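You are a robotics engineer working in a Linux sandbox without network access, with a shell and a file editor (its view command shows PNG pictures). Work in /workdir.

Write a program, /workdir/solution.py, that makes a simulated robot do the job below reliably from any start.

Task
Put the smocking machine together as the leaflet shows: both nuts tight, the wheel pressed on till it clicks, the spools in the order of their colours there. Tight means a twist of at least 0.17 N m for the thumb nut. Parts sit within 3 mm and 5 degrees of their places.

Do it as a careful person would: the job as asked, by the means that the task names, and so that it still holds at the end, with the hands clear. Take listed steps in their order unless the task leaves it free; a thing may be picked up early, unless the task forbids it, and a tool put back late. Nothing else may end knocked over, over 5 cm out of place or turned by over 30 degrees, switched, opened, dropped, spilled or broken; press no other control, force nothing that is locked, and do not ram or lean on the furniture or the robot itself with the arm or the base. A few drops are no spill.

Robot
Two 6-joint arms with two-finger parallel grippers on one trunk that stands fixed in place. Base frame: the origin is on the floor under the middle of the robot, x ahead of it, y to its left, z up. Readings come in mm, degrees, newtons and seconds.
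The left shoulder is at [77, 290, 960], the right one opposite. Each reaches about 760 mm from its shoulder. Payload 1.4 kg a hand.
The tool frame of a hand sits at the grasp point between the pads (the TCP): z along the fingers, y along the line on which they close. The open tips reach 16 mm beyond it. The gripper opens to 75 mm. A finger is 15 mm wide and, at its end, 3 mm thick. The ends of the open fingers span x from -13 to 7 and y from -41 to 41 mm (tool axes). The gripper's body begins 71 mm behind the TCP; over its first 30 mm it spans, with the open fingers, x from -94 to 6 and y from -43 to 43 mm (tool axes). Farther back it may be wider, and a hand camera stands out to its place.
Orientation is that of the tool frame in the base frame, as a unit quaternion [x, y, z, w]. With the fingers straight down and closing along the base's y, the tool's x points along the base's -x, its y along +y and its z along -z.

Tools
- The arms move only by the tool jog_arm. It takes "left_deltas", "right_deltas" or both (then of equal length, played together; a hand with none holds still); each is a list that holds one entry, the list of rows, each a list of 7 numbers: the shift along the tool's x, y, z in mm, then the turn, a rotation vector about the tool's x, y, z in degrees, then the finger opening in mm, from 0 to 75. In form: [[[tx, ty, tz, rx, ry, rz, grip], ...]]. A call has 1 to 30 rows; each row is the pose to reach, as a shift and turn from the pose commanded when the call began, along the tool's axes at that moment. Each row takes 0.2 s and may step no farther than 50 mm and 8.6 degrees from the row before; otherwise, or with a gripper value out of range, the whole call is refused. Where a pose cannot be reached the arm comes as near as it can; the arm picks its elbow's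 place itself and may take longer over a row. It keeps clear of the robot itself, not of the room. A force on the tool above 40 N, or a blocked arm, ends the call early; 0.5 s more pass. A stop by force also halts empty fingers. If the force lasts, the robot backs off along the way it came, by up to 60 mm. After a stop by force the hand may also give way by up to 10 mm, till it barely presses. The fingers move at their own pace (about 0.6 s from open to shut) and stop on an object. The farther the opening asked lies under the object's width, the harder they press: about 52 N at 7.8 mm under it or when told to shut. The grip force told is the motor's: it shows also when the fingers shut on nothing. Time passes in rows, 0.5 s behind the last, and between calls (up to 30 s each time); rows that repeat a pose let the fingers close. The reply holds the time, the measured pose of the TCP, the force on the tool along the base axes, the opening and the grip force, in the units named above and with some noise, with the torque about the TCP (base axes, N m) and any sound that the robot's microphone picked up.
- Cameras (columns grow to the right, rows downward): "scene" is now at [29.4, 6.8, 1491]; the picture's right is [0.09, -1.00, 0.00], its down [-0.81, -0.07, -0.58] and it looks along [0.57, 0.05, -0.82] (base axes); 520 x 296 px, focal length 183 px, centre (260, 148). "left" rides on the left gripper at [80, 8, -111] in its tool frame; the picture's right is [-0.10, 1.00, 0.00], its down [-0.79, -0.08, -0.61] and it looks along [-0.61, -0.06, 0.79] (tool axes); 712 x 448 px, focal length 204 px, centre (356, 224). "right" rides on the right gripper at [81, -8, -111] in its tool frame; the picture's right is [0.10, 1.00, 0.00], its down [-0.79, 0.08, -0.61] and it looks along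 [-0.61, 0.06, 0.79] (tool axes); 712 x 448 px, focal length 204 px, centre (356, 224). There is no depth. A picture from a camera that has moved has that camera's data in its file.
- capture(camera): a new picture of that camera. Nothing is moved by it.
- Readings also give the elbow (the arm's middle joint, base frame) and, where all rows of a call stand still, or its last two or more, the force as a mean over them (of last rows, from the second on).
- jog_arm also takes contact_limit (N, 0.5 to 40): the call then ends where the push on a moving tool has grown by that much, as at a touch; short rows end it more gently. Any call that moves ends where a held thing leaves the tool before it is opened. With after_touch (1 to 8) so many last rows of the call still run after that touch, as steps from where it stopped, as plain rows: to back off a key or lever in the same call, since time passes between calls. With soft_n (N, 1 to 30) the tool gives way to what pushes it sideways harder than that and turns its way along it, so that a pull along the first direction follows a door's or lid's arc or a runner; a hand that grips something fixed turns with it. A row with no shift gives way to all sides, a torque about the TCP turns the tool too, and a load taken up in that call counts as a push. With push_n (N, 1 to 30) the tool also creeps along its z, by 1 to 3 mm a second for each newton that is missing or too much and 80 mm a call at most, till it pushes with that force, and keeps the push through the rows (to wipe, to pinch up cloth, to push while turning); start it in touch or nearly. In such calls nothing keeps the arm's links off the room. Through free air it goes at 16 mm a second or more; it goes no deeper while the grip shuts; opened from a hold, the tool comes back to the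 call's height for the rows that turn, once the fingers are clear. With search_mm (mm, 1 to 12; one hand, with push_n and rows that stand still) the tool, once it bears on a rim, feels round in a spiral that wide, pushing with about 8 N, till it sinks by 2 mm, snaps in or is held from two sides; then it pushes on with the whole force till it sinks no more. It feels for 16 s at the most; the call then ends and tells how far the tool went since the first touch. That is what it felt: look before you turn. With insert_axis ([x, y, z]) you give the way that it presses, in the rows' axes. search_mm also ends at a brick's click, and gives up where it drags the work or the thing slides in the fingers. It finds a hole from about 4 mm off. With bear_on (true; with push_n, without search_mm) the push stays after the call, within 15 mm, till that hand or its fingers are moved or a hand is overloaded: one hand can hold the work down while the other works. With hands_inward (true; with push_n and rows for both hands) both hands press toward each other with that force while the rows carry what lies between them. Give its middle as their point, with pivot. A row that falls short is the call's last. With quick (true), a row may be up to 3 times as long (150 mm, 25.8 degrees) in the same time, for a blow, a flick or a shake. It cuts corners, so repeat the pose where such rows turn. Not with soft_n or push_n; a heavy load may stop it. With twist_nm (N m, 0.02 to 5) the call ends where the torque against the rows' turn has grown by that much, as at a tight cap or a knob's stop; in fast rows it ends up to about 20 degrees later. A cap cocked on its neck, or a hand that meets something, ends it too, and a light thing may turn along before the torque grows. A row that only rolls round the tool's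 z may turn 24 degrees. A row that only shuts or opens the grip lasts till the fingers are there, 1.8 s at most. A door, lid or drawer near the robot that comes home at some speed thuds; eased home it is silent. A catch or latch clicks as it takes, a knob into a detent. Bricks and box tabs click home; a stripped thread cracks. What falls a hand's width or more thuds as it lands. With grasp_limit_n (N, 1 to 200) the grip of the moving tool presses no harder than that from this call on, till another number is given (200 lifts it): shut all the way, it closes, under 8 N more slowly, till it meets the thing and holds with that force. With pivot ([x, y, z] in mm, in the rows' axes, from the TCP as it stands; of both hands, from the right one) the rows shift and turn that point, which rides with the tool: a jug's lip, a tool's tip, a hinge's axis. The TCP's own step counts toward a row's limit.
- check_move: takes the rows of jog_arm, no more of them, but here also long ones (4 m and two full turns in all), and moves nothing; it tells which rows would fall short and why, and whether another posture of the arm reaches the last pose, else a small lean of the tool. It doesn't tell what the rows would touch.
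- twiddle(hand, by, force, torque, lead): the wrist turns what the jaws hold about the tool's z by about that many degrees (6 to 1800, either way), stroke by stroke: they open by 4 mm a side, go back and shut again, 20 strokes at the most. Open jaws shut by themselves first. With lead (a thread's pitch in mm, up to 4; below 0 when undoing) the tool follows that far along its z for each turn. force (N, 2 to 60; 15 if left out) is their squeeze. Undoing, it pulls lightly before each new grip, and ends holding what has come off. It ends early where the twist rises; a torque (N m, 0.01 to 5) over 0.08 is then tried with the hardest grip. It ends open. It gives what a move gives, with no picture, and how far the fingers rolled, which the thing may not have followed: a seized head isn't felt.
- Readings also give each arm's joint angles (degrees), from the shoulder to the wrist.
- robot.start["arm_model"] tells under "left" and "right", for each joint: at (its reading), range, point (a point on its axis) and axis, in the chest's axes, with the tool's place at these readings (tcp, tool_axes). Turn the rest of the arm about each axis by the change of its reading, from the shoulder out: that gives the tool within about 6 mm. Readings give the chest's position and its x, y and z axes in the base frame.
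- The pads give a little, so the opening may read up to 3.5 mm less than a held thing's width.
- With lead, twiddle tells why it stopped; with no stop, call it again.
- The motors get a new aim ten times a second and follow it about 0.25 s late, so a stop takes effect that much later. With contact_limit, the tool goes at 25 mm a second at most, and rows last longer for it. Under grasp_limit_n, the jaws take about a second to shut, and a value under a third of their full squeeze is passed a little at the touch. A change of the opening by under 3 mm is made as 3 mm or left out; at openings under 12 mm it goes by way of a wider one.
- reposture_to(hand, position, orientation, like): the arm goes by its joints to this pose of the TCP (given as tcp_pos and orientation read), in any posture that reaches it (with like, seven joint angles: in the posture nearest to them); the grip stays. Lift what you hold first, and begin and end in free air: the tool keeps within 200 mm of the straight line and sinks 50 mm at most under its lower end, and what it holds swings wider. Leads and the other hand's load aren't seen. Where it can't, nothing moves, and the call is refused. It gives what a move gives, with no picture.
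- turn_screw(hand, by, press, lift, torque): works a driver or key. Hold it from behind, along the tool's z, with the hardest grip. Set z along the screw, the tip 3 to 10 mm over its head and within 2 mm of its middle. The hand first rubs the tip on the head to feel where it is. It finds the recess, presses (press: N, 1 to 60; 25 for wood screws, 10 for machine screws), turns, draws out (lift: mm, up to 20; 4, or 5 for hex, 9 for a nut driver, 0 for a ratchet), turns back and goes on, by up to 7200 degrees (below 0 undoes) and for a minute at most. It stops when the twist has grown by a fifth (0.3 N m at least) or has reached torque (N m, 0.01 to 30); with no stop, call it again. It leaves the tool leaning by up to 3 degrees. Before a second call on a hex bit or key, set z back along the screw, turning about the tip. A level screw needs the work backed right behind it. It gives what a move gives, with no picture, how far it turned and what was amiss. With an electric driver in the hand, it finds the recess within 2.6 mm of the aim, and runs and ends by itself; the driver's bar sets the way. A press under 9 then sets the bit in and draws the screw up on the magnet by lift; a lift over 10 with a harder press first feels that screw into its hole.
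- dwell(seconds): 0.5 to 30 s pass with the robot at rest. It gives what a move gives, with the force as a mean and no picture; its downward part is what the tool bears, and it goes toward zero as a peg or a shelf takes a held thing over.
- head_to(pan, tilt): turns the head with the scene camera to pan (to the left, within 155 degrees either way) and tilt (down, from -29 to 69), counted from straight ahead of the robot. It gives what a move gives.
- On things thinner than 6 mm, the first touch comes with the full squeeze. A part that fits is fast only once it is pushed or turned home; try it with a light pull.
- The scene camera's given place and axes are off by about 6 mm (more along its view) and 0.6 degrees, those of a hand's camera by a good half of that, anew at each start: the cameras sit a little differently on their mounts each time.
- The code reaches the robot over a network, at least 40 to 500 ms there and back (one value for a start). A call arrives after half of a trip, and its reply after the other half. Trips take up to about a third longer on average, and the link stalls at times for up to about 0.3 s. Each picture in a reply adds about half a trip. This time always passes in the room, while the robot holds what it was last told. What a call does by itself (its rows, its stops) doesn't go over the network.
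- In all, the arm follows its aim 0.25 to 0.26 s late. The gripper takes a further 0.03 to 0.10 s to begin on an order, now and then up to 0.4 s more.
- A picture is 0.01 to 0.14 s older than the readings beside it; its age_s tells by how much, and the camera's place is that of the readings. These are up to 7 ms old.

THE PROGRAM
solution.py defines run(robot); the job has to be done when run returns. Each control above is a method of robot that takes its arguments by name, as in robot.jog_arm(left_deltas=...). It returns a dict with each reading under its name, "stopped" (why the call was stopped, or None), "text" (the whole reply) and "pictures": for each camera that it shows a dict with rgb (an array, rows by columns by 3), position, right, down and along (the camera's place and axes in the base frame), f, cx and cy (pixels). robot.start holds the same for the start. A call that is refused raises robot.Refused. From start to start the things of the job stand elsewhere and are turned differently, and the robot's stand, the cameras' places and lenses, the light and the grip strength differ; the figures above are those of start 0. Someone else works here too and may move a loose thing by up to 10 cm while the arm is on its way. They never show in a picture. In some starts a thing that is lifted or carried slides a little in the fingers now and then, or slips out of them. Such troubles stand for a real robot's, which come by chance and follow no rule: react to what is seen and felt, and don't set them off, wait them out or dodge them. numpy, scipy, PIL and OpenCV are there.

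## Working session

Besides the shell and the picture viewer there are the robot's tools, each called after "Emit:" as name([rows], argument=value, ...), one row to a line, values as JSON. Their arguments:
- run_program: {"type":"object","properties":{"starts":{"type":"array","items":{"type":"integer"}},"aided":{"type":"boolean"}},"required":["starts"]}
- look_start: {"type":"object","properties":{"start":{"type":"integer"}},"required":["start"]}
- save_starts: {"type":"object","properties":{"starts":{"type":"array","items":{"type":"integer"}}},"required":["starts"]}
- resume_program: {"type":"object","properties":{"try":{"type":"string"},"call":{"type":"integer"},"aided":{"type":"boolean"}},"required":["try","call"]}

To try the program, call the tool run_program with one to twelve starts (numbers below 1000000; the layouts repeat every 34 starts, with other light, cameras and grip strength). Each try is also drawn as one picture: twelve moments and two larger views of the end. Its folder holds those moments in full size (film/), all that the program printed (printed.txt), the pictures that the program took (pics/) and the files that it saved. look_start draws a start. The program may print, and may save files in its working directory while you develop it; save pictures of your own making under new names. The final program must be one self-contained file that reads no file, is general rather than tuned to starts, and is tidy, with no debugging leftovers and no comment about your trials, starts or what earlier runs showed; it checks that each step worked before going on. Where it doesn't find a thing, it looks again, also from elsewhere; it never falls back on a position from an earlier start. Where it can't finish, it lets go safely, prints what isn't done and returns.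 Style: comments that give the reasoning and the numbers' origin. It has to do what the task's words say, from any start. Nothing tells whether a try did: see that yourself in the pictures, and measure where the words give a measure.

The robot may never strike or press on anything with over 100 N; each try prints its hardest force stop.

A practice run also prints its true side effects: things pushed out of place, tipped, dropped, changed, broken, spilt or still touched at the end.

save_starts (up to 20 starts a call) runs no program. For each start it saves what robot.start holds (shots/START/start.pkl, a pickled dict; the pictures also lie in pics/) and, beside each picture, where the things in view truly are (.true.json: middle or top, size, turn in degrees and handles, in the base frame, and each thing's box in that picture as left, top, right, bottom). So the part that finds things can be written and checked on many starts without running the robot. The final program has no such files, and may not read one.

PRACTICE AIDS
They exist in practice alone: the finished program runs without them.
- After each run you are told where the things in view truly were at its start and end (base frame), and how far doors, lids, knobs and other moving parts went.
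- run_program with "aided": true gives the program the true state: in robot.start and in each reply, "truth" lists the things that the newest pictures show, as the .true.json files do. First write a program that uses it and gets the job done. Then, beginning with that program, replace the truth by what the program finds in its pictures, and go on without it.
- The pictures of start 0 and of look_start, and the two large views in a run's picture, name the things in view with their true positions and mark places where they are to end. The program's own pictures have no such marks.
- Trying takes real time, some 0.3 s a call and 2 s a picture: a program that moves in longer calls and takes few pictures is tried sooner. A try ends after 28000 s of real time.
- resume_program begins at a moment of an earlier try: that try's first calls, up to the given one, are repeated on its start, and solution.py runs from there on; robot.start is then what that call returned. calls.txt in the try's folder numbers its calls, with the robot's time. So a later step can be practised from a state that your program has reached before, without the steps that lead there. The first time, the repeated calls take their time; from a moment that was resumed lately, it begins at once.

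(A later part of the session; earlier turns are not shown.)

```bash
cd /workdir && cat src/j_carry.py src/k_seat.py
```

```text
from i_plan import *
# ----------------------------------------------------------------------------
# Taking, holding and leaving a part
# ----------------------------------------------------------------------------


def sight(arm, thing, doubt=3.0):
    """Looks at a part that lies still, and corrects its place. Returns the view."""
    view, others = arm.look(), arm.world.bodies(but=thing)
    spreads = (5, 3.5, 2.5, 1.5, 1, 0.8) if doubt > 1.5 else (2, 1.4, 1, 0.8)
    starts = [thing.T]
    if thing.kind is NUT and not thing.fitted and doubt > 1.5:  # only its collar tells which way up it is; glare may have hidden that
        starts.append(thing.T @ pose(Z * 4.9 * (1 - thing.T[2, 2] ** 2), rot(X, 180)))
    fits = [fit_thing([view], thing.kind.shape, T, T, resting_belief(thing.leaning or thing.fitted, doubt), others, spreads) for T in starts]
    fit = fits[-1] if fits[-1].share > fits[0].share + 0.06 else fits[0]
    if len(fits) > 1: trace("  flip", "%.2f %.2f" % (fits[0].share, fits[1].share))  # DEV
    trace("sight", thing.kind.name, "%.2f %d" % (fit.share, fit.found), gap(fit.T, thing.T), arm.robot.true(thing.kind, fit.T))  # DEV
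    arm.robot.show(view, [(thing.kind.shape, fit.T)], others)  # DEV
    if not view.located or fit.share < 0.45:
        thing.lost = not thing.fitted
        raise Trouble("the %s is not where it was" % thing.kind.name)
    thing.T = fit.T
    return view


def between_pads(grasp, planned):
    """The pose in the tool frame that shut pads give to a part at `grasp`: they centre it and turn it flat to
    them. `planned` is the tool's pose in the part's frame, which tells the faces that they meet."""
    middle = apply(grasp @ planned, TIP_MIDDLE)
    grasp = turned(grasp, middle, swing(grasp[:3, :3] @ planned[:3, 1], Y))
    return shifted(grasp, -Y * middle[1])


def slack(tool, T, level, upright, turn):
    """The information matrix of the pose T of a part between the pads: at the fingertips it may have shifted by
    `level` and `upright` mm and turned by `turn` degrees, but only in the pads' plane."""
    lever = np.eye(6)
    lever[:3, 3:] = np.radians(np.cross(apply(tool, TIP_MIDDLE - 3 * Z) - T[:3, 3], np.eye(3)))
    return lever.T @ (belief((level, level, upright), turn) + belief((1e3, 0.15, 1e3), (0.2, 1e3, 0.2), tool)) @ lever


def past(tool, thing, more):
    """The tool drawn up, square to the line on which the fingers close, until their tips are `more` over the part."""
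    above = apply(thing.T, thing.kind.corners)[:, 2].max() - apply(tool, TIP_MIDDLE)[2]
    return shifted(tool, unit(Z - tool[:3, 1] * tool[2, 1]) * (above + more))


def free_opening(relief, tool, width, least, most):
    """The widest opening, `least` to `most` mm over that width, to which the fingers sweep with room to spare."""
    room = least
    while room + 4 <= min(most, FULL_OPENING - width) and all(HAND_CLOUD.clearance(relief, tool, width + room + more) >= 0 for more in (3, 7)):
        room += 4
    return min(width + room, FULL_OPENING)


def take(arm, thing, move):
    """Goes to the part, looks at it from just above, grips it, and notes how it lies in the hand."""
    kind, world, relief = thing.kind, arm.world, arm.world.relief(but=thing)
    planned, width = move.approach, kind.widths[move.grasp]
    thing.T = move.taken
    opening = free_opening(relief, thing.T @ planned, width, move.room, 20)
    arm.travel(arm.joints(past(thing.T @ planned, thing, HOVER)).clip(*JOINT_RANGE.T), opening)
    view = sight(arm, thing)
    if norm(gap(thing.T, move.taken) / [5, 5, 5, 30, 30, 30]) > 1 or check_loose([view], world):
        raise Trouble("things have moved about the %s" % kind.name)
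    arm.slide(past(thing.T @ planned, thing, 4))
    arm.settle(past(thing.T @ planned, thing, 4), 2.8)
    sight(arm, thing, 1.0)
    arm.slide(thing.T @ planned, 5.0)
    arm.settle(thing.T @ planned, 1.0)
    # While the part stands on its support, that fixes its distance from the camera better than its size does.
    tool = sight(arm, thing, 1.0).T @ inv(arm.mount)
    arm.set_fingers(0.0, grasp_limit_n=200)
    trace("  width", arm.width, width, arm.force)  # DEV
    if not -4.5 < arm.width - width < 1.5:  # the pads give by up to 3.5 mm
        arm.set_fingers(opening)
        thing.lost, thing.missed = not thing.fitted, thing.missed + [thing.T @ planned]
        raise Trouble("the fingers did not get hold of the %s" % kind.name)
    arm.thing, arm.hold, arm.held_width, arm.load, thing.held = thing, move.grasp, arm.width, kind.weight, True
    arm.gripped = arm.grasp = between_pads(inv(tool) @ thing.T, kind.grasps[move.grasp])


def lift(arm):
    """Draws the held part straight up until it is clear of what it stood in."""
    cloud = apply(arm.tool() @ arm.grasp, arm.thing.kind.cloud)
    arm.slide(shifted(arm.tool(), Z * (6 - min(arm.world.relief().clearance(cloud, 3), 0))), 4.0)


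def check_hold(arm, free=True):
    """Looks at the held part, and returns its pose as seen and the view. In free air it may have slid down or turned
    between the pads. One view tells little of distance, so that is believed only if it fits clearly better."""
    kind, view = arm.thing.kind, arm.look()
    tool, others = view.T @ inv(arm.mount), arm.world.bodies()
    prior = tool @ arm.gripped
    fit = fit_thing([view], kind.shape, prior, prior, slack(tool, prior, 0.3, 0.4, 0.4), others, (1.5, 1, 0.8))
    note = "%.2f %d" % (fit.share, fit.found); arm.robot.held(arm, view, free)  # DEV
    if free and fit.share < 0.75:
        starts = [shifted(turned(prior, apply(tool, TIP_MIDDLE), rot(tool[:3, 1], turn)), Z * rise)
                  for rise, turn in itertools.product((0, -3.5, -7), (0, -10, 10))]
        fits = [fit_thing([view], kind.shape, T, prior, slack(tool, prior, 0.8, 4, 8), others) for T in starts]
        slid = max(fits, key=lambda f: f.share)
        note += " alt %.2f %d %s" % (slid.share, slid.found, gap(slid.T, prior).round(1))  # DEV
        if slid.share > max(fit.share + 0.12, 0.55) and slid.found > fit.found + 15:
            fit, arm.gripped = slid, inv(tool) @ slid.T
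            note += " SLID"  # DEV
    trace("  hold", note, gap(fit.T, prior).round(1), arm.width, arm.force, arm.robot.true(kind, fit.T))  # DEV
    arm.robot.show(view, [(kind.shape, fit.T)] + arm.world.machine(), [], fit.T)  # DEV
    if free and fit.share < 0.25 or abs(arm.width - arm.held_width) > 3:
        raise Trouble("the %s does not sit in the fingers as it should" % kind.name)
    arm.grasp = inv(tool) @ fit.T
    return fit.T, view


def push(arm, T, foot, force, radius=0.0, way=-Z):
    """Brings the held part to the pose T and bears on along `way` with `force`. Meanwhile the hand circles by `radius`
    and turns a little to and fro, so that the part's point `foot` finds its way."""
    tool = T @ inv(arm.grasp)
    at = apply(arm.grasp, foot)
    goal = arm.nearly(tool, at)
    count = 2 + int(norm(gap(tool, arm.tool())[:3]) / 4)
    aims = arm.commands(np.linspace(arm.q, goal, count + 1)[1:])[0]
    press = arm.give(goal, way * force, at=at)
    aims.append(aims[-1] + press / 2)
    slopes, centre = arm.slopes(goal, at), arm.neutral(goal) + press
    for k in range(1, 14) if radius else []:
        step = radius * np.r_[rot(way, 60 * k) @ np.roll(way, 1), way * np.sin(k * np.pi / 2) / 4]
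        aims.append(centre + np.linalg.solve(slopes, step * min(k / 4, 1, (14 - k) / 4)))
    arm.send(aims + [centre] * 2)


def release(arm):
    """Lets go of the held part while still bearing on it, and draws the fingers up past it."""
    thing, tool = arm.thing, arm.tool()
    opening = free_opening(arm.world.relief(), tool, arm.width, RELEASE_ROOM + 1, 16)
    if not thing.fitted:
        thing.T = tool @ arm.grasp
    thing.held, thing.leaning, arm.thing, arm.load = False, False, None, 0.0
    arm.set_fingers(opening)
    arm.slide(past(tool, thing, 10), 5.0)


def put_down(arm, T):
    """Sets the held part down at the pose T, and sees where it has come to rest."""
    thing = arm.thing
    arm.travel(arm.joints(shifted(T, Z * 10) @ inv(arm.grasp)).clip(*JOINT_RANGE.T))
    try:
        check_hold(arm)
    except Trouble:
        if arm.width < 3:  # if it is only held askew, it has to be put down all the more
            raise
    push(arm, T, 0 * Z, 2.0)
    release(arm)
    thing.T = pose((*thing.T[:2, 3], T[2, 3]), T[:3, :3])
    sight(arm, thing)


def lower(arm):
    """The last resort: lowers the held part onto whatever is under it, and lets go."""
    cloud = apply(arm.tool() @ arm.grasp, arm.thing.kind.cloud)
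    arm.slide(shifted(arm.tool(), -Z * max(arm.world.relief().clearance(cloud, 0), 0)), 4.0)
    release(arm)
from j_carry import *
# ----------------------------------------------------------------------------
# Fitting a part into its place
# ----------------------------------------------------------------------------

SLIDING = (*ROLLERS, WHEEL)  # these have some 3.6 mm of play to each side along their axis
# Where the tries at a rim are aimed, in mm along and across the camera's line of sight: one view tells least of distance.
AIMS = [(0, 0), (0, 0), (0, 0), (1.3, 0), (-1.3, 0), (0, 1.3), (0, -1.3), (2.6, 0), (-2.6, 0)]


class Place:
    """Where a part belongs, in the frame of the machine's base.
    way: the direction in which it goes in; rims: for each thing that it has to find its way into or onto, how far
    short of its pose it meets that, and how far short it has surely passed it; foot: the point of it that meets the
    first rim, from the pose's origin; stir: the radius in which it feels for the way; short: how far short it stops
    until it is screwed or pressed home; force: the last push in N, each of which is a millimetre or two of the arm's give."""

    def __init__(self, name, kind, T, rims, foot, stir, way=-Z, short=0.0, force=3.0):
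        self.name, self.kind, self.T, self.rims, self.foot, self.stir = name, kind, T, rims, T[:3, 3] + foot, stir
        self.way, self.short, self.force, self.entry = way, short, force, rims[0][0]
        self.thing, self.done, self.failures, self.trims = None, False, 0, 0

    def pose(self, world):
        """The part's pose once it is seated."""
        return shifted(world.base[1] @ self.T, -self.way * self.short)

    def station(self, world):
        # The wheel goes on sideways, where no hand has a stiff line; it is pushed by allowing for the wrist's give.
        # That is the right hand's work, for the left one has to back the machine up.
        care, sides = (1.0, (-1,)) if self.kind is WHEEL else (4.0, (1, -1))
        return Station(self.kind, world.base[1] @ self.T, -self.way * (self.entry + 12), RELEASE_ROOM, care, sides=sides)


def places():
    """The leaflet's steps in their order. The heights follow from the parts' sizes: the drive roller lies on the
    bottom of the cheeks' slots, the blocks on its journals, the top roller on them, the straps on the cheeks.
    The top roller may hang on a block's flange, and a wheel that misses its spigot shoves the roller along, so these
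    two have passed only when they are nearly home."""
    axle, top = CHEEK_FOOT + CHEEK_SLOT + JOURNAL, CHEEK_FOOT + CHEEK_HEIGHT

    def pair(kind, x, z, *rest, **more):
        return [Place("%s %s" % (name, kind.name), kind, pose((x, side * SLOT_Y, z)), *rest, **more)
                for name, side in (("right", -1), ("left", 1))]

    return [*pair(CHEEK, SLOT_X, CHEEK_FOOT, [(12, 9.5)], 0 * Z, 3),
            Place(DRIVE_ROLLER.name, DRIVE_ROLLER, pose((SLOT_X, 0, axle), LYING), [(35, 32.5)], 0 * Z, 0),
            *pair(BLOCK, SLOT_X, axle + 13, [(27, 24)], -7 * Z, 3),
            Place(TOP_ROLLER.name, TOP_ROLLER, pose((SLOT_X, 0, axle + 26), LYING), [(9, 2.2)], 0 * Z, 0),
            *pair(STRAP, SLOT_X, top + 4.3, [(17.5, 14.5), (7.7, 5.8)], (STUD_X, 0, -4.3), 3),
            *pair(NUT, SLOT_X + STUD_X, top + 15.5, [(8.7, 7.7)], -6.7 * Z, 2.5, short=6.6, force=6.0),
            Place(WHEEL.name, WHEEL, pose((SLOT_X, -109.7, axle), LYING), [(10, 3.0)], 7 * Y, 2.5, way=Y, short=2.0),
            *[Place("spool %d from the left" % (k + 1), SPOOL, pose((PIN_X, y, BASE + 15)), [(22, 19.5)], -15 * Z, 2.5)
              for k, y in enumerate(PIN_Y)]]


class Seating:
    """The held part's way into its place. T is that likeness of the place's pose which suits the grasp."""

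    def __init__(self, arm, place, T):
        self.arm, self.place, self.T, self.way, self.foot = arm, place, T, place.way, apply(inv(T), place.foot)

    def target(self, short, offset=0 * Z):
        return shifted(self.arm.world.base[1] @ self.T, offset - self.way * short)

    def over(self, short, offset=0 * Z):
        return self.target(short, offset) @ inv(self.arm.grasp)

    def across(self, v):
        return v - self.way * (v @ self.way)

    def miss(self, free=False):
        """How far the part's foot is seen to be short of its place, and how far aside."""
        seen, view = check_hold(self.arm, free)
        if not view.base_seen:
            raise Trouble("the machine's base is not to be seen")
        miss = apply(seen, self.foot) - apply(self.target(0), self.foot)
        return -miss @ self.way, self.across(miss)

    def pass_rim(self, rim, passed):
        """Each try scatters by a millimetre or two. What the misses have in common is allowed for in the next."""
        arm, place, errors = self.arm, self.place, []
        along = unit(self.across((arm.tool() @ arm.mount)[:3, 3] - place.foot))
        for aim in AIMS:
            offset = aim @ np.array([along, np.cross(self.way, along)]) - sum(errors, 0 * Z) / (len(errors) + 0.6)
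            arm.slide(self.over(rim + 3.5, offset), 4.0)
            if rim == place.entry:
                arm.settle(self.over(rim + 3.5, offset), 2.8 if place.stir else 1.5, apply(arm.grasp, self.foot))
            self.miss(free=rim == place.entry)
            push(arm, self.target(passed - 1.5, offset), self.foot, 3.0, place.stir, self.way)
            left, aside = self.miss()
            trace("  rim", rim, offset, "%.1f" % left, arm.force, aside)  # DEV
            if left < passed:
                return left
            errors.append((aside - offset).clip(-5, 5))
        raise Trouble("the %s does not go in" % place.kind.name)

    def go_home(self, left):
        """Pushes on by 12 mm at a time, so that a jam meets no more than some 25 N. A part that stops for good just
        short of its place may only have slid in the fingers; that is for the look after letting go to tell."""
        place, stalls = self.place, 0
        while stalls < 4:
            if stalls > 1:  # lets a wedged part come free
                self.arm.slide(self.over(left + 3), 4.0)
            push(self.arm, self.target(max(left - 12, place.short)), self.foot, place.force, max(place.stir, 1.5) if stalls else 0, self.way)
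            before, left = left, self.miss()[0]
            trace("  seat", "%.1f" % left, self.arm.force)  # DEV
            stalls += left > before - 3
            if left < place.short + (4.5 if stalls > 2 and not place.short else 1.5):
                return
        raise Trouble("the %s jams" % place.kind.name)

    def enter(self):
        arm, place = self.arm, self.place
        arm.travel(arm.joints(self.over(place.entry + 12)).clip(*JOINT_RANGE.T))
        self.miss(free=True)
        if spare(arm.joints(self.over(0))) < -1 or HAND_CLOUD.clearance(arm.world.relief(), self.over(place.short), arm.width) < -2.5:
            raise Trouble("the %s has slid too far in the fingers" % place.kind.name)
        self.go_home([self.pass_rim(*rim) for rim in place.rims][-1])

    def withdraw(self):
        """Draws the part back out of whatever it has entered."""
        ahead = apply(self.target(0), self.foot) - apply(self.arm.tool() @ self.arm.grasp, self.foot)
        if ahead @ self.way < self.place.entry + 6 and norm(self.across(ahead)) < 15:
            self.arm.slide(self.over(self.place.entry + 8), 4.0)


def centre_roller(arm, place):
    """Slides a roller to the middle of its play, held by itself or by its wheel. Its friction takes 2 to 3 N, which
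    is more than 5 mm of the arm's give, so the push grows until it follows."""
    force = 0.0
    for _ in range(8):
        T = check_hold(arm, free=False)[0]
        miss = apply(inv(arm.world.base[1]), T[:3, 3])[1] - place.T[1, 3]
        trace("  roller off %.1f %.1f" % (miss, force))  # DEV
        if abs(miss) < 0.9:
            break
        force = force * (force * miss > 0) + np.sign(miss) * np.clip(0.35 * abs(miss), 0.7, 1.4)
        way = -arm.world.base[1][:3, 1] * np.sign(miss)
        push(arm, shifted(T, way * abs(miss)), 0 * Z, abs(force), way=way)
    if force:
        arm.send(arm.ease())


def near_enough(kind, T, home):
    """The task's 3 mm and 5 degrees, less a little for the error of seeing. The play along an axis is seen to apart."""
    miss = gap(T, home)
    miss[1] /= 4 if kind in SLIDING else 1
    return norm(miss[:3]) < 2.8 and norm(miss[3:]) < 4.5


def fit_fitted(views, world, thing, covered=True):
    """Measures a fitted part. A light one may hang higher than it should, unless later parts cover it."""
    others = world.bodies(but=thing)
    views = best_views(views, apply(thing.T, thing.kind.corners.mean(0)), [], 3)
    shifts = (3.5 * Y, -3.5 * Y) if thing.kind in SLIDING else () if covered or thing.kind.weight > 0.5 else (4 * Z, 8 * Z)
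    starts = [thing.T] + [shifted(thing.T, shift) for shift in shifts]
    fits = [fit_thing(views, thing.kind.shape, T, T, belief((1.5, 1.5, 1), 2), others) for T in starts]
    fit = fits[0] if thing.kind not in SLIDING and fits[0].share > max(f.share for f in fits) - 0.08 else max(fits, key=lambda f: f.share)
    trace("sits", thing.kind.name, "%.2f %d" % (fit.share, fit.visible), gap(fit.T, thing.T), np.array([f.share for f in fits]), thing.T[:3, 3])  # DEV
    return fit


def sits(views, world, thing, covered=False):
    """Whether the views show a fitted part in its place; None if they show too little of it."""
    fit = fit_fitted(views, world, thing, covered)
    return bool(fit.share > 0.45 and near_enough(thing.kind, fit.T, thing.T)) if fit.visible > 50 else None


def tipped(views, world, nut):
    """Where a nut has got to if its cheek is tipped in its slot. All that the cheek carries is measured as one."""
    mine = [t for t in world.things if t.fitted and t.kind in (CHEEK, BLOCK, STRAP, NUT) and t.T[1, 3] * nut.T[1, 3] > 0]
    foot, shape = next(t.T for t in mine if t.kind is CHEEK), Shape()
    for thing in mine:
        shape.add(thing.kind.shape, inv(foot) @ thing.T)
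    others = [world.board, world.base] + [t.body for t in world.things if not (t.lost or t in mine)]
    # It tips over a corner of its foot, 25 mm from the middle, or sideways within the slot's play.
    starts = [nudge(foot, np.array([0, 0, 0.44 * abs(ahead), aside, ahead, 0])) for ahead in (0, -4, 4, -8, 8) for aside in (0, -3, 3)]
    views = best_views(views, nut.T[:3, 3], [], 3)
    fit = best_fit([fit_thing(views, shape, T, T, belief((0.5, 0.5, 1), (2, 2, 0.5)), others, (2, 1.4, 1, 0.8)) for T in starts])
    trace("tipped", nut.T[1, 3], "%.2f %d" % (fit.share, fit.visible), gap(fit.T, foot), gap(fit.T @ inv(foot) @ nut.T, nut.T)[:3])  # DEV
    return fit.T @ inv(foot) @ nut.T if fit.share > 0.45 else nut.T


def find_hanging(views, world, place, thing):
    """Looks for a part in its place, or hanging askew over it; if it is not there, it is lost."""
    others, home = world.bodies(but=thing), place.pose(world)
    tilts = np.array([0 * X, X, -X, Y, -Y]) * 12
    starts = [nudge(home, np.r_[-place.way * short, tilt]) for short in (0, 5, 10, 16, 23) for tilt in tilts]
    fit = best_fit([fit_thing(views, thing.kind.shape, T, T, belief(3, 8), others, (4, 2.5, 1.5, 1, 0.8)) for T in starts])
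    trace("hanging", thing.kind.name, "%.2f %d" % (fit.share, fit.visible), gap(fit.T, home))  # DEV
    thing.lost = fit.share < 0.58 or fit.found < 80
    # At the axle's height a wheel can only be on its spigot, from which it can't be lifted.
    on_spigot = thing.kind is WHEEL and abs(fit.T[2, 3] - home[2, 3]) < 3
    thing.fitted = not thing.lost and (on_spigot or near_enough(thing.kind, fit.T, home))
    thing.T, thing.leaning = home if thing.fitted and not on_spigot else fit.T, not thing.fitted
    place.thing, place.done = thing if thing.fitted else None, False
```

```bash
cd /workdir && cat src/l_nut.py src/m_wheel.py src/n_search.py
```

```text
from k_seat import *
# ----------------------------------------------------------------------------
# Screwing a nut down. The robot's own twiddle turns about the tool's z as it is read, which is degrees off and
# can't be stood upright at far places; so the strokes are made here, about the stud's true axis
# ----------------------------------------------------------------------------

PITCH = 1.0  # mm a turn, as the nut is seen to sink
STROKE, NUT_OPENING = 140, 36.0  # degrees that one call's rows can turn, and 6 mm of room on each side of the nut
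TIGHT = 0.23  # N m: a third more than the task's 0.17, for the torque is only reckoned from the motors


class Strokes:
    """An arm, the fingers' tilt, their tips' height over the nut's middle, and the azimuths (clockwise) of a stroke."""

    def __init__(self, arm, tilt, rise, centres, relief):
        self.arm, self.tilt, self.rise, self.cost = arm, tilt, rise, np.inf
        azimuths = np.arange(180, -181, -5)
        tools = np.array([self.tools(centre, azimuths) for centre in centres])
        q = arm.joints(np.concatenate([tools, shifted(tools[:1], Z * 20)]))
        left = spare(q).min(0)
        for opening in (24, NUT_OPENING + 2):
            left[left > 4] *= HAND_CLOUD.clearance(relief, tools[-1, left > 4], opening) >= 0
        for first, count in itertools.product(range(len(azimuths)), range(7, STROKE // 5 + 2)):
            some = slice(first, first + count)
            if len(left[some]) == count and left[some].min() > 4:
                strain = 0.7 * cramp(left[some].min()) + (max(70 - q[0, some, 2].min(), 0) / 30) ** 2
                cost = 3 * STROKE / (5 * count - 5) + ((tilt - 15) / 25) ** 2 + rise / 2 + strain
                if cost < self.cost:
                    self.cost, self.start, self.end = cost, azimuths[first], azimuths[some][-1]

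    def tools(self, centre, azimuths):
        """The more the fingers are tilted, the farther their tips reach past the stud, or the nut would squirt out."""
        tips = [centre + rot(Z, azimuth) @ (max(self.tilt - 15, 0) / 8, 0, self.rise) for azimuth in azimuths]
        return np.array([pointing(tip, azimuth, self.tilt) @ pose(-TIP_MIDDLE) for tip, azimuth in zip(tips, azimuths)])

    def turn(self, centre, start, end, opening, **options):
        """One call: the fingers shut or open, then the hand swings round the stud, easing in and out."""
        count = min(int(abs(end - start) / 5.4) + 2, 27)
        t = np.arange(1, count + 1) / count
        aims = self.arm.commands(self.arm.joints(self.tools(centre, start + (end - start) * t * t * (3 - 2 * t))))[0]
        self.arm.send([self.arm.aim] + aims + aims[-1:] * 2, opening, **options)

    def make(self, centre, angle, **options):
        """Turns the nut by that angle, bearing on it with 2 N, and comes back open. Returns how sure it is that the
        nut has stood fast: 1 where the twist has reached its limit, 0.5 where the fingers have slipped off, else 0."""
        arm, fast = self.arm, 0
        arm.load = -2.0
        try:
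            self.turn(centre, self.start, self.start - angle, 0.0, **options)
        except Trouble as stop:
            trace("  stop", stop, arm.moment)  # DEV
            fast = 1 if "torque" in str(stop) else 0.5 if "left the tool" in str(stop) else 0
            if not fast:
                raise
        finally:
            arm.load = 0.0
        middle = self.start - angle / 2
        width, azimuth = arm.width, middle + wrap(heading(arm.tool()[:3, 1]) - 90 - middle)
        trace("  stroke", options, fast, "%.2f" % arm.moment[2], width, "%.0f" % azimuth, arm.force)  # DEV
        if "twist_nm" in options:
            arm.send(arm.ease())
        self.turn(centre, azimuth, self.start, NUT_OPENING)
        if fast != 0.5 and not 19.5 < width < 26.5:
            raise Trouble("the fingers did not get hold of the nut on its stud")
        return fast


def plan_strokes(arms, place):
    world = arms[0].world
    centres, relief = [place.thing.T[:3, 3], apply(world.base[1], place.T[:3, 3])], world.relief(but=place.thing)
    best = min((Strokes(arm, tilt, rise, centres, relief) for arm in arms for tilt in range(5, 61, 5) for rise in (-1.0, 0.5)),
               key=lambda strokes: strokes.cost)
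    if not np.isfinite(best.cost):
        raise Trouble("no hand has room to turn the %s" % place.name)
    trace("strokes", best.arm.name, best.tilt, best.rise, best.start, best.end, best.cost)  # DEV
    return best


def tighten(strokes, place):
    """Runs the nut down under a light grip, which slips once it is seated. Then turns it with the hardest grip
    until the twist has twice reached the limit, in short strokes, since pads that slip on it walk off."""
    arm, nut, world, reach = strokes.arm, place.thing, strokes.arm.world, strokes.start - strokes.end

    def measure(expected):
        """The nut's height over its seat, and its middle, as seen."""
        view, home = arm.look(), world.base[1] @ place.T
        start = shifted(home, Z * expected)
        fit = fit_thing([view], NUT.shape, start, start, belief(1, 1), world.bodies(but=nut))
        trace("nut", "%.2f" % fit.share, fit.T[:3, 3] - home[:3, 3], arm.robot.true(NUT, fit.T, True))  # DEV
        if fit.share < 0.4:
            raise Trouble("the %s is not seen on its stud" % place.name)
        nut.T = shifted(home, Z * max(fit.T[2, 3] - home[2, 3], 0))
        return nut.T[2, 3] - home[2, 3], np.r_[(fit.T[:2, 3] + home[:2, 3]) / 2, nut.T[2, 3]]

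    def start(centre):
        return strokes.tools(centre, [strokes.start])[0]

    arm.travel(arm.joints(shifted(start(nut.T[:3, 3]), Z * 18)), NUT_OPENING)
    arm.look()
    arm.slide(start(nut.T[:3, 3]))
    first = height = nut.T[2, 3] - place.T[2, 3]
    angle = run = seated = fast = 0  # degrees of the last stroke, of all, and of the firm ones near the seat
    # Heights are seen to about a millimetre, and two turns more than make up for that.
    while fast < 2 and seated < 720 and run < 16 * 360:
        height, centre = measure(max(height - PITCH * angle / 360, 0))
        arm.settle(start(centre), 1.5)
        if height > 1.0 and PITCH * run / 360 < first + 1:
            angle = reach
            strokes.make(centre, angle, grasp_limit_n=15)
        else:
            angle = min(reach, 40 if fast else 70)
            sign = strokes.make(centre, angle, grasp_limit_n=200, twist_nm=TIGHT)
            fast, seated = fast + sign if sign else 0, seated + angle * (height < 1.8)
        run += angle
    arm.slide(shifted(arm.tool(), Z * 20))
    if height > 1.8:
        raise Trouble("the %s does not come down on its seat" % place.name)
    nut.T = world.base[1] @ place.T
from l_nut import *
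# ----------------------------------------------------------------------------
# Pressing the wheel home. That takes up to 25 N, which would shove the machine across the mat, so the other hand
# bears against the drive roller's far end, in line with the push. If it slips off that, it meets the cheek close by
# ----------------------------------------------------------------------------

TIP_CORNERS = box_corners((TIP_REAR, -2.5, TIP), (TIP_FRONT, 2.5, TIP))  # of the shut fingers
ROLLER_END = np.array([SLOT_X, 94.0, CHEEK_FOOT + CHEEK_SLOT + 3])  # low on it, for the fingers ride up under load


def backing_pose(arm):
    """The tool's pose with a corner of its shut fingers on the drive roller's left end, and that corner. The rest of
    the hand leans well away from the cheek, the wrist gives little, and the camera is high enough to see the board."""
    face, relief, options = apply(arm.world.base[1], ROLLER_END), arm.world.relief(), []
    for azimuth, tilt, roll in itertools.product(range(-110, -39, 10), range(35, 71, 5), range(0, 360, 20)):
        R = pointing(0 * Z, azimuth, tilt)[:3, :3] @ rot(Z, roll)
        corner = TIP_CORNERS[(TIP_CORNERS @ R[1]).argmin()]
        tool = pose(face - R @ corner, R)
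        q = arm.joints(np.array([tool, shifted(tool, 20 * Y), shifted(tool, 20 * Y + 30 * Z)]))
        hand = apply(tool, np.vstack(HAND_CLOUD.points(0, rough=True))) - face
        left, low = spare(q).min(), max(900 - (tool @ arm.mount)[2, 3], 0)
        if left > 8 and (hand[:, 1] > 0.3 * np.minimum(hand[:, 2], 50) - 4)[hand[:, 2] < 70].all():
            cost = (norm(arm.give(q[0], -20 * Y, at=corner)) / 10) ** 2 + (max(25 - left, 0) / 12) ** 2 + (low / 60) ** 2
            options.append((cost, tool, corner))
    for cost, tool, corner in sorted(options, key=lambda option: option[0]):
        if HAND_CLOUD.clearance(relief, shifted(tool, 7 * Y), 0) >= 0:
            trace("backing", cost, tool[:3, 2], tool[:3, 1]); backing_pose.note = cost, tool[:3, 2].round(2)  # DEV
            return tool, corner
    raise Trouble("the %s hand has no room behind the machine's left cheek" % arm.name)


def clicked(*arms):
    return any(sound in arm.heard for arm in arms for sound in ("snap", "click"))


def press_wheel(arm, other):
    """Both hands push toward each other, 4 N harder each time, until the wheel is heard to click."""
    backing, corner = backing_pose(other)
    other.travel(other.joints(shifted(backing, 20 * Y)), 0.0)
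    other.look()
    other.slide(shifted(backing, 10 * Y))
    other.settle(shifted(backing, 10 * Y), 2.0, corner)
    other.look()
    other.steer(backing, corner)
    # Each arm is bent from where it now stands. The far hand also bears down a little, against riding up.
    pushes = {arm: (arm.q.copy(), Y, arm.grasp[:3, 3]), other: (other.q.copy(), -Y - 0.1 * Z, corner)}
    try:
        for force in range(3, 40, 4):
            aims = {a: a.neutral(q) + a.give(q, way * force, at=at) for a, (q, way, at) in pushes.items()}
            jog({a: list(np.linspace(a.aim, aim, 6)[1:]) + [aim] * 2 for a, aim in aims.items()})
            trace("  press", force, arm.force, other.force, apply(other.tool(), corner) - apply(backing, corner), gap(arm.tool(), arm.tool(pushes[arm][0])), arm.heard.strip())  # DEV
            if clicked(arm, other) or max(norm(arm.force), norm(other.force)) > 35:  # the robot stops at 40 N
                break
    except Trouble:
        if not clicked(arm, other):
            raise
    finally:
        rest = {a: a.neutral(a.q) for a in (arm, other)}
        jog({a: list(np.linspace(a.aim, aim, 8)[1:]) + [aim] for a, aim in rest.items()})
        other.slide(shifted(other.tool(), 20 * Y))
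    if not clicked(arm, other):
        raise Trouble("the wheel has not clicked")
from m_wheel import *
# ----------------------------------------------------------------------------
# Looking about
# ----------------------------------------------------------------------------

GAZE = rot(Y, -15) @ Z  # in the tool frame: the camera's line that passes well in front of the open fingertips
# Spots to look at, for the left and the right hand: round the board, on the machine, and along the table's far parts.
SURVEY = ([(-150, 60), (20, 60), (20, 250), (20, 440), (-150, 440), (-150, 250)], [(-150, -130), (-150, -330), (30, -330), (20, -130)])
MACHINE = ([(-10, 70), (-60, 30)], [(-60, -30), (-10, -90)])
OUTSKIRTS = ([(-70, 150), (-200, 160), (-190, 540), (-60, 350), (90, 540), (150, 330), (140, 110)],
             [(-70, -40), (-200, -30), (-70, -240), (-180, -490), (50, -490), (150, -300), (140, -90)])


def viewpoint(arm, spot, relief, height=VIEW_HEIGHT, tilts=(-15, -5, 5, 15, 30)):
    """The cost and the joint angles of the easiest posture at that height from which the camera faces the spot."""
    best = np.inf, None
    for azimuth, tilt in itertools.product(range(-90, 91, 15), tilts):
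        R = pointing(0 * Z, azimuth, tilt)[:3, :3]
        ray, offset = R @ GAZE, R @ arm.mount[:3, 3]
        tool = pose(spot + ray * (height + offset[2] - spot[2]) / ray[2] - offset, R)
        q = arm.joints(tool)
        cost = ((tilt - tilts[1]) / 20) ** 2 + (q[5] / 50) ** 2 + (max(25 - spare(q), 0) / 10) ** 2
        if spare(q) > 3 and cost < best[0] and HAND_CLOUD.clearance(relief, tool, FULL_OPENING, wider=12) > 4:
            best = cost, q
    return best


def use(arm, arms):
    """Gets the other arm out of this one's way."""
    for other in arms:
        if other is not arm:
            other.park()
    return arm


def visit(arm, arms, spots, **options):
    """Views of those spots that the arm can face."""
    views, relief = [], arm.world.relief()
    for spot in spots:
        q = viewpoint(arm, spot, relief, **options)[1]
        try:
            if q is not None:
                use(arm, arms).travel(q, FULL_OPENING)
                views.append(arm.look())
        except Trouble as trouble:
            print("a view is left out:", trouble)
    return [view for view in views if view.located]


def nearer(arms, spot, **options):
    relief = arms[0].world.relief()
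    return min(arms, key=lambda arm: viewpoint(arm, spot, relief, **options)[0] + norm(apply(arm.site, shoulder(arm.side)) - spot) / 100)


def look_round(arms, spot):
    """Three views of what lies within some 150 mm of a spot."""
    spot = np.r_[spot[:2], MAT]
    return visit(nearer(arms, spot), arms, spot + circle(0 * Z, Z, 65, 3)[0])


def survey(arms, spots):
    return [view for arm, mine in zip(arms, spots) for view in visit(arm, arms, [np.r_[spot, MAT] for spot in mine])]


def search(arms, views=()):
    """Looks for the lost parts: round where they were, then all over the board, then beyond it."""
    world, views = arms[0].world, list(views)
    for spots in (None, SURVEY, OUTSKIRTS):
        if spots and world.lost():
            views += survey(arms, spots)
        for thing in [] if spots else world.lost():
            views += [] if thing.T is None else look_round(arms, thing.T[:3, 3])
        check_loose(views, world)
        place_lost(views, world)
    return views


def calibrate(arm):
    """Finds the camera's mount and, from a first view of the board, the arm's errors."""
    for x, y, azimuth in ((-110, 170, -25), (-80, 120, -40), (-130, 240, 0)):
        arm.travel(arm.joints(pointing((x, y * arm.side, 880), azimuth * arm.side, 5)).clip(*JOINT_RANGE.T))
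        if arm.find_mount() and arm.look().located:
            return
    raise Trouble("the %s hand's camera does not make out its fingers and the board" % arm.name)


def find_world(robot):
    """The board and the leaflet, from the scene camera."""
    for pan, tilt in ((0, 52), (-15, 46), (15, 46), (0, 62), (0, 38)):
        robot.head_to(pan=pan, tilt=tilt)
        view = View(robot.capture(camera="scene")["pictures"]["scene"])
        board = find_board(view)
        if board is not None:
            world = World(inv(board))
            view.T = locate_camera(view, world.bodies(), world.site @ view.told, belief(15, 1.0)).T
            leaflet = find_leaflet(view)
            if leaflet is not None:
                world.scenery = [(LEAFLET, leaflet)]
                return world
    raise Trouble("the board and the leaflet are not in sight")


def read_leaflet(arms, views):
    """The spools' colours as the leaflet has them, from a close view of its drawing."""
    world = arms[0].world
    for height, aside in ((900, 0), (925, 0), (900, 40), (900, -40), (880, 0)):
        T = world.scenery[0][1]
        spot, options = apply(T, on_leaflet([DRAWN_THREADS[2] + (aside, 0)]))[0], dict(height=height, tilts=(30, 40, 50))
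        for view in visit(nearer(arms, spot, **options), arms, [spot], **options):
            others = world.machine() + [thing.body for thing in world.loose()]
            T = fit_thing(views + [view], LEAFLET, T, T, belief((10, 10, 2), (0.5, 0.5, 3)), others, (6, 4, 3, 2, 1.4, 1, 0.8)).T
            world.scenery = [(LEAFLET, T)]
            colours = drawn_colours(view, T)
            if colours is not None:
                return colours
    raise Trouble("the leaflet's drawing can't be read")
```

```bash
cd /workdir && cat src/o_job.py dev/harness.py
```

```text
from n_search import *
# ----------------------------------------------------------------------------
# The job
# ----------------------------------------------------------------------------

ATTEMPTS = 8  # for each place


class Job:
    def __init__(self, robot):
        self.robot, self.arms, self.places = robot, [Arm(robot, "left"), Arm(robot, "right")], places()
        self.world = self.drawn = None

    def prepare(self):
        """Finds the board, the leaflet and all parts. Those that lie oddly get a closer look."""
        for arm in self.arms:
            arm.park()
        world = self.world = find_world(self.robot)
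        views = []
        for arm in self.arms:
            arm.site, arm.world = world.site, world
        for arm, spots in zip(self.arms, SURVEY):
            calibrate(use(arm, self.arms))
            views += visit(arm, self.arms, [np.r_[spot, MAT] for spot in spots])
        place_lost(views, world)
        self.drawn = read_leaflet(self.arms, views)
        for thing in world.loose():
            thing.lost = thing.leaning or not thing.kind.upright(thing.T)
        if world.lost():
            search(self.arms, views)

    def spool_order(self):
        """The spools as they belong on the pins, from the left."""
        spools = [thing for thing in self.world.things if thing.kind is SPOOL]
        for spool in spools:
            spool.lost |= spool.colour is None
        if any(spool.colour is None for spool in spools):
            raise Trouble("a spool is missing")
        return [spools[k] for k in match_colours(self.drawn, [spool.colour for spool in spools])]

    def part_for(self, place):
        things = [thing for thing in self.world.loose() if thing.kind is place.kind]
        if place.kind is SPOOL:
            right = self.spool_order()[PIN_Y.index(place.T[1, 3])]
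            things = [thing for thing in things if thing is right] or ([] if right.lost else things)
        if not things:
            raise Trouble("the part for the %s is missing" % place.name)
        return min(things, key=lambda thing: norm(thing.T[:3, 3] - place.T[:3, 3]))

    def pick_up(self, thing, move):
        trace("=====", thing.kind.name, thing.T[:3, 3], move.arm.name, "%.1f" % move.cost, "to", move.left[:3, 3], "call", self.robot.n)  # DEV
        take(use(move.arm, self.arms), thing, move)
        lift(move.arm)
        check_hold(move.arm)

    def to_come(self, before=None):
        """The parts as they will stand in the machine: all of them, or those that go in before that kind."""
        places = itertools.takewhile(lambda place: place.kind is not before, self.places)
        return [(place.kind.shape, place.pose(self.world)) for place in places]

    def make_room(self):
        """Moves parts off the base, and away from where the growing machine would keep the hands from them."""
        world = self.world
        for thing in world.loose():
            if world.level(thing.T[None, :3, 3])[0] == BASE and not thing.leaning:
                self.clear_away([thing])
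            elif not self.places[0].thing and thing.kind.weight < 0.3 and norm(thing.T[:2, 3]) < 230:
                reliefs = [Relief([world.base] + bodies, world.ground) for bodies in ([], self.to_come(thing.kind))]
                now, later = (Station(thing.kind, thing.T).rate(self.arms, relief).check(relief).costs.min() for relief in reliefs)
                if later > now + 5:
                    self.clear_away([thing])

    def clear_away(self, things):
        """Carries the first of these parts that a hand can get at to a free spot."""
        for thing in things:
            start = pick_station(thing, self.arms, self.world.relief(but=thing))
            if np.isfinite(start.costs).any():
                move = move_aside(start, self.arms, Relief(self.to_come(), self.world.relief()))
                self.pick_up(thing, move)
                put_down(move.arm, move.left)
                return

    def nearest(self, points, but=None):
        """The loose parts within a hand's width of these points, the nearest first."""
        distance = {t: min(norm((t.T[:3, 3] - p)[:2]) for p in points) for t in self.world.loose() if t is not but}
        return sorted((t for t in distance if distance[t] < 90), key=distance.get)

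    def bring(self, place):
        """Picks up the right part with a grasp that suits the place, by way of stops on the mat if need be."""
        self.make_room()
        world, thing = self.world, self.part_for(place)
        for _ in range(4):
            goal = place.station(world)
            try:
                move = next_move(thing, goal, self.arms, world.relief(but=thing))
            except Trouble:
                self.clear_away(self.nearest([thing.T[:3, 3], goal.T[:3, 3]], but=thing))
                raise
            seating = Seating(move.arm, place, inv(world.base[1]) @ move.left)
            self.pick_up(thing, move)
            if move.end is goal:
                return seating
            put_down(move.arm, move.left)
        raise Trouble("the %s gets no nearer to its place" % thing.kind.name)

    def insert(self, place):
        """Brings the part into its place. If it does not go home, it is drawn back and tried once more. Returns the
        arm, which still holds it."""
        seating = self.bring(place)
        arm, thing = seating.arm, seating.arm.thing
        for last in (False, True):
            try:
                seating.enter()
                thing.T, thing.fitted, place.thing = seating.target(place.short), True, thing
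                if place.kind is WHEEL:
                    press_wheel(arm, self.arms[0])
                return arm
            except Trouble as trouble:
                trace("AGAIN", place.name, trouble, self.robot.n)  # DEV
                if arm.width < 3 or place.kind is WHEEL and clicked(*self.arms):
                    raise
                thing.fitted, place.thing = False, None
                seating.withdraw()
                if last:
                    raise
                print("%s: %s" % (place.name, trouble))

    def retake(self, thing, arms):
        """Grips a fitted part where it stands. Returns the arm."""
        relief = self.world.relief(but=thing)
        station = Station(thing.kind, thing.T, Z * 10, shunned=thing.missed).rate(arms, relief).check(relief)
        move = Move(arms, station, station)
        if not np.isfinite(move.cost):
            raise Trouble("no hand can get at the %s in the machine" % thing.kind.name)
        trace("===== retake", thing.kind.name, thing.T[:3, 3], move.arm.name, "%.1f" % move.cost, "call", self.robot.n)  # DEV
        take(use(move.arm, self.arms), thing, move)
        return move.arm

    def fit_wheel(self, place):
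        left, right = self.arms
        if place.thing is None:
            left.heard = right.heard = ""
            self.insert(place)
        elif not clicked(left, right):  # it has been left on its spigot
            press_wheel(self.retake(place.thing, [right]), left)
        place.thing.T = self.world.base[1] @ place.T
        if right.thing:
            centre_roller(right, place)
            release(right)

    def fit_part(self, place):
        arm = self.insert(place)
        if place.kind in ROLLERS:
            centre_roller(arm, place)
        release(arm)
        views = [arm.look()]
        if sits(views, self.world, place.thing) is False:
            views += look_round(self.arms, place.T[:3, 3])
            if sits(views, self.world, place.thing) is False:
                find_hanging(views, self.world, place, place.thing)
        if place.thing is None:
            raise Trouble("the %s does not sit right" % place.name)

    def fill(self, place):
        if place.kind is WHEEL:
            self.fit_wheel(place)
        elif place.thing is None:
            self.fit_part(place)
        if place.kind is NUT:
            strokes = plan_strokes(self.arms, place)
            use(strokes.arm, self.arms)
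            tighten(strokes, place)
        place.done = True
        if place.kind in (NUT, WHEEL):
            self.true_up()

    def astray(self, views):
        """The work drags rollers along their axes and tips cheeks in their slots. Yields the place of each part by
        which such a thing can be put right, and that part's pose. Under the top roller, the drive roller is got at
        by its wheel."""
        done = [place for place in self.places if place.done]
        under = [DRIVE_ROLLER] if any(place.kind is TOP_ROLLER and place.thing for place in self.places) else []
        for place in done:
            if place.kind in SLIDING and place.kind not in under:
                fit = fit_fitted(views, self.world, place.thing)
                if fit.share > 0.45 and abs(fit.T[1, 3] - place.thing.T[1, 3]) > 1.6:
                    yield place, shifted(place.thing.T, Y * (fit.T[1, 3] - place.thing.T[1, 3]))
        for place in done:
            if place.kind is NUT:
                T = tipped(views, self.world, place.thing)
                if norm(T[:3, 3] - place.thing.T[:3, 3]) > 2.3:
                    yield place, T

    def true_up(self):
        """Looks at the machine and puts right what has gone astray, three times at the most for each part.
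        Returns the last views."""
        while True:
            views = survey(self.arms, MACHINE)
            place, T = next(((place, T) for place, T in self.astray(views) if place.trims < 3), (None, None))
            if place is None:
                return views
            place.trims, thing = place.trims + 1, place.thing
            trace("TRIM", place.name, gap(T, thing.T), self.robot.n)  # DEV
            thing.T = T
            try:
                arm = self.retake(thing, self.arms)
                if place.kind is NUT:
                    upright = swing(thing.T[:3, 2], Z) @ thing.T[:3, :3]
                    push(arm, pose(apply(self.world.base[1], place.T[:3, 3]), upright), 0 * Z, 8.0)
                    arm.send(arm.ease())
                else:
                    centre_roller(arm, place)
            except Trouble as trouble:
                print("%s: %s" % (place.name, trouble))
            thing.T = self.world.base[1] @ place.T
            self.free_hands()

    def free_hands(self):
        """Each hand lets go where that is safe: a part in its place stays there, any other goes onto the mat."""
        for arm in self.arms:
            thing = arm.thing
            if thing:
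                arm.send(arm.ease())
            if thing and arm.width < 3:
                thing.held, thing.lost, arm.thing, arm.load = False, not thing.fitted, None, 0.0
                if thing.lost:
                    thing.T = arm.tool() @ arm.grasp
            elif thing and thing.fitted:
                release(arm)
            elif thing:
                lift(arm)
                start = Station(thing.kind, arm.tool() @ arm.grasp)
                start.costs = np.full((1, *start.tools.shape[:2]), np.inf)
                start.costs[0, 0, arm.hold] = 0
                put_down(arm, move_aside(start, [arm], self.world.relief()).left)
            elif arm.opening == 0 and arm.width > 3:
                arm.send(arm.ease())
                arm.set_fingers(min(arm.width + 11, FULL_OPENING))

    def inspect(self):
        """Looks at the machine, and opens those places anew whose parts can be put right without undoing others.
        Returns the views, and the places whose parts are seen amiss."""
        views = self.true_up()
        filled, amiss = [place for place in self.places if place.thing], []
        for place in filled:
            covered = place.kind is not filled[-1].kind
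            if sits(views, self.world, place.thing, covered) is not False:
                continue
            close = look_round(self.arms, place.thing.T[:3, 3])
            views += close
            if sits(close, self.world, place.thing, covered) is False:
                amiss.append(place)
                screwed_on = place.kind is NUT and place.thing.T[2, 3] < place.T[2, 3] + 5.5
                if not (covered or screwed_on or place.kind is WHEEL and clicked(*self.arms)):
                    find_hanging(close, self.world, place, place.thing)
        return views, amiss

    def recover(self, place):
        """Takes stock after something went wrong. If a part stays missing, it may have been taken for another, so no
        loose part's place is trusted."""
        world = self.world
        self.free_hands()
        if place.failures % 3 == 0 and any(thing.kind is place.kind for thing in world.lost()):
            for thing in world.loose():
                thing.lost, thing.T = True, None
        views = self.inspect()[0]
        check_loose(views, world)
        if world.lost():
            search(self.arms, views)
        thing = next((t for t in world.lost() if t.kind is place.kind), None)
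        if thing and not place.thing:  # it may have slipped from the fingers into its place
            find_hanging(look_round(self.arms, place.T[:3, 3]), world, place, thing)

    def assemble(self):
        troubled = False
        while not all(place.done for place in self.places):
            place = next(place for place in self.places if not place.done)
            try:
                if self.drawn is None:
                    self.prepare()
                elif troubled:
                    self.recover(place)
                else:
                    self.fill(place)
                    print("fitted:", place.name)
                    trace("DONE", place.name, self.robot.n, self.robot.last["clock"])  # DEV
                troubled = False
            except Trouble as trouble:
                print("%s: %s" % (place.name, trouble))
                trace("TROUBLE", place.name, trouble, self.robot.n, self.robot.last["clock"])  # DEV
                place.failures, troubled = place.failures + 1, True
                if place.failures >= 5 and place.kind in (NUT, WHEEL, SPOOL): place.done = None; self.places = [p for p in self.places if p is not place]; print("SKIP"); continue  # DEV
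                if place.failures >= 6: raise  # DEV
                if place.failures >= ATTEMPTS:
                    raise

    def check(self):
        """The last look at the whole machine. Returns what is amiss; places that can be put right are open again."""
        views, amiss = self.inspect()
        amiss += [place for place, _ in self.astray(views) if place.trims >= 3]
        pins = [place for place in self.places if place.kind is SPOOL]
        colours = [place.thing and thread_colour(views, self.world, place.thing) for place in pins]
        if all(colour is not None for colour in colours):
            for place, colour in zip(pins, colours):
                place.thing.colour = colour
            for place, spool in zip(pins, self.spool_order()):
                if place.thing is not spool:
                    place.thing.fitted = False
                    place.thing, place.done = None, False
        return amiss

    def leave(self):
        """Lets go of whatever is held and takes both hands clear."""
        def last_resort():
            for arm in self.arms:
                if arm.thing:
                    lower(arm)

        for step in [self.free_hands, self.free_hands, last_resort] + [arm.park for arm in self.arms] * 2:
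            try:
                step()
            except Trouble as trouble:
                print("while leaving:", trouble)


def run(robot):
    robot = Rec(robot)  # DEV
    job, amiss = Job(robot), []
    robot.job = job  # DEV
    try:
        for _ in range(3):
            job.assemble()
            amiss = job.check()
            if all(place.done for place in job.places):
                break
    except (Trouble, robot.Refused) as trouble:
        print("giving up:", trouble)
    except Exception: print("CRASH", traceback.format_exc()[-900:])  # DEV
    job.leave()
    undone = [place.name for place in job.places if place in amiss or not place.done]
    print("not done: " + ", ".join(undone) if undone else "the machine is put together")
    robot.judge(job)  # DEV
import sys,pickle,time,traceback,os
import numpy as np, cv2
NAMES={'cheek':'slotted cheek','spool':'gathering spool'}
class Rec:
    """wraps robot: counts calls, records them; truth (aided runs) is used for logging only"""
    def __init__(s,robot,n0=0):
        s._r=robot; s.start=robot.start; s.Refused=robot.Refused; s.n=n0; s.log=[]; s.truth=None; s.notes=[]; s.last=dict(robot.start); s.B=None; s.t0=time.time(); s.job=None; s.recent=[]
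        s.note(robot.start)
    def note(s,r):
        if r.get('truth'):
            s.truth=r['truth']; s.recent=(s.recent+[r['truth']])[-12:]
            for t in s.truth:
                if s.B is None and t['name']=='top roller': s.B=np.array([t['centre'][0]-70,t['centre'][1]+250,0])
    def __getattr__(s,name):
        if name.startswith('_'): raise AttributeError(name)
        f=getattr(s._r,name)
        def call(**k):
            s.n+=1
            try: r=f(**k)
            except s.Refused as e:
                s.log.append((s.n,name,k,{'refused':str(e)})); raise
            q=dict(r); q.pop('text',None)
            if q.get('pictures'): q['pictures']={c:{a:b for a,b in p.items() if a!='rgb'} for c,p in q['pictures'].items()}
            s.log.append((s.n,name,k,q)); s.last.update(r); s.note(r)
            if r.get('heard') or r.get('stopped'): open('trace.txt','a').write('!! call %d %s %s\n'%(s.n,r.get('heard'),r.get('stopped')))
            if s.n%100==0: s.save()
            return r
        return call
    def save(s):
        pickle.dump((s.log,s.notes),open('log.pkl','wb'))
    def true(s,kind,T,yaw=False):
        if not s.truth or s.B is None: return '#%d'%s.n
        c=kind.corners; p=T[:3,:3]@((c.min(0)+c.max(0))/2)+T[:3,3]
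        m=[t for t in s.truth if t['name']==NAMES.get(kind.name,kind.name)]
        if not m: return '#%d T?'%s.n
        t=min(m,key=lambda t:np.linalg.norm(t['centre']-s.B-p)); d=t['centre']-s.B-p
        return '#%d T(%.1f %.1f %.1f)'%(s.n,*d)+(' yaw %d tilt %d'%(t['yaw'],t['tilt']) if yaw else '')
    def held(s,arm,view,free):
        s.notes.append(dict(n=s.n,arm=arm.name,kind=arm.thing.kind.name,T=view.T,mount=arm.mount,gripped=arm.gripped,width=arm.width,free=free,base=arm.world.base[1],
            things=[(t.kind.name,t.T,t.fitted) for t in arm.world.things if not (t.held or t.lost)],B=s.B))
    def judge(s,job):
        s.save()
        out='clock %.0f calls %d real %.0f cpu %.0f'%(s.last['clock'],s.n,time.time()-s.t0,time.process_time())
        if s.truth and s.B is not None:
            L=[t for tr in s.recent[-4:][::-1] for t in tr]
            b=[t for t in L if t['name'].endswith('base')]
            if b:
                b=b[0]; a=np.radians(b['yaw']+90); R=np.array([[np.cos(a),-np.sin(a),0],[np.sin(a),np.cos(a),0],[0,0,1]]); o=np.r_[b['centre'][:2],0]
                out+=' base %s yaw %s'%((o-s.B)[:2],b['yaw']); worst=[]
                for p in job.places:
                    c=p.kind.corners; q=R@(p.T[:3,:3]@((c.min(0)+c.max(0))/2)+p.T[:3,3])+o
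                    m=[t for t in L if t['name']==NAMES.get(p.kind.name,p.kind.name)]
                    if not m: worst.append((99,p.name,None)); continue
                    t=min(m,key=lambda t:np.linalg.norm(t['centre']-q)); d=t['centre']-q
                    worst.append((np.linalg.norm(d),p.name,t['tilt'])); open('trace.txt','a').write('JUDGE %s %s yaw %s tilt %s\n'%(p.name,d.round(1),t['yaw'],t['tilt']))
                out+=' worst '+', '.join('%s %.1f'%(n,d) for d,n,_ in sorted(worst,key=lambda w:-w[0])[:3])
        print(out); open('trace.txt','a').write('END '+out+'\n')
    def show(s,view,things,others=(),T=None,r=56):
        T=things[0][1] if T is None else T
        c=things[0][0].corners(); c=T[:3,:3]@((c.min(0)+c.max(0))/2)+T[:3,3]; sc=3
        c=view.project(c)[0]; x0=int(np.clip(c[0]-r,0,view.size[0]-2*r)); y0=int(np.clip(c[1]-r,0,view.size[1]-2*r))
        im=cv2.resize(view.rgb[y0:y0+2*r,x0:x0+2*r,::-1],None,fx=sc,fy=sc,interpolation=cv2.INTER_CUBIC)
        uv=np.round((view.project(view.edges(things,others)[0])[0]-[x0,y0]+.5)*sc-.5).astype(int); uv=uv[((uv>=0)&(uv<2*r*sc)).all(1)]
        im[uv[:,1],uv[:,0]]=(0,255,255); im=np.ascontiguousarray(im[::-1,::-1]); cv2.putText(im,str(s.n),(3,14),0,.5,(0,255,255),1)
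        cv2.imwrite('dbg_%04d.jpg'%s.n,im,[cv2.IMWRITE_JPEG_QUALITY,92])
```

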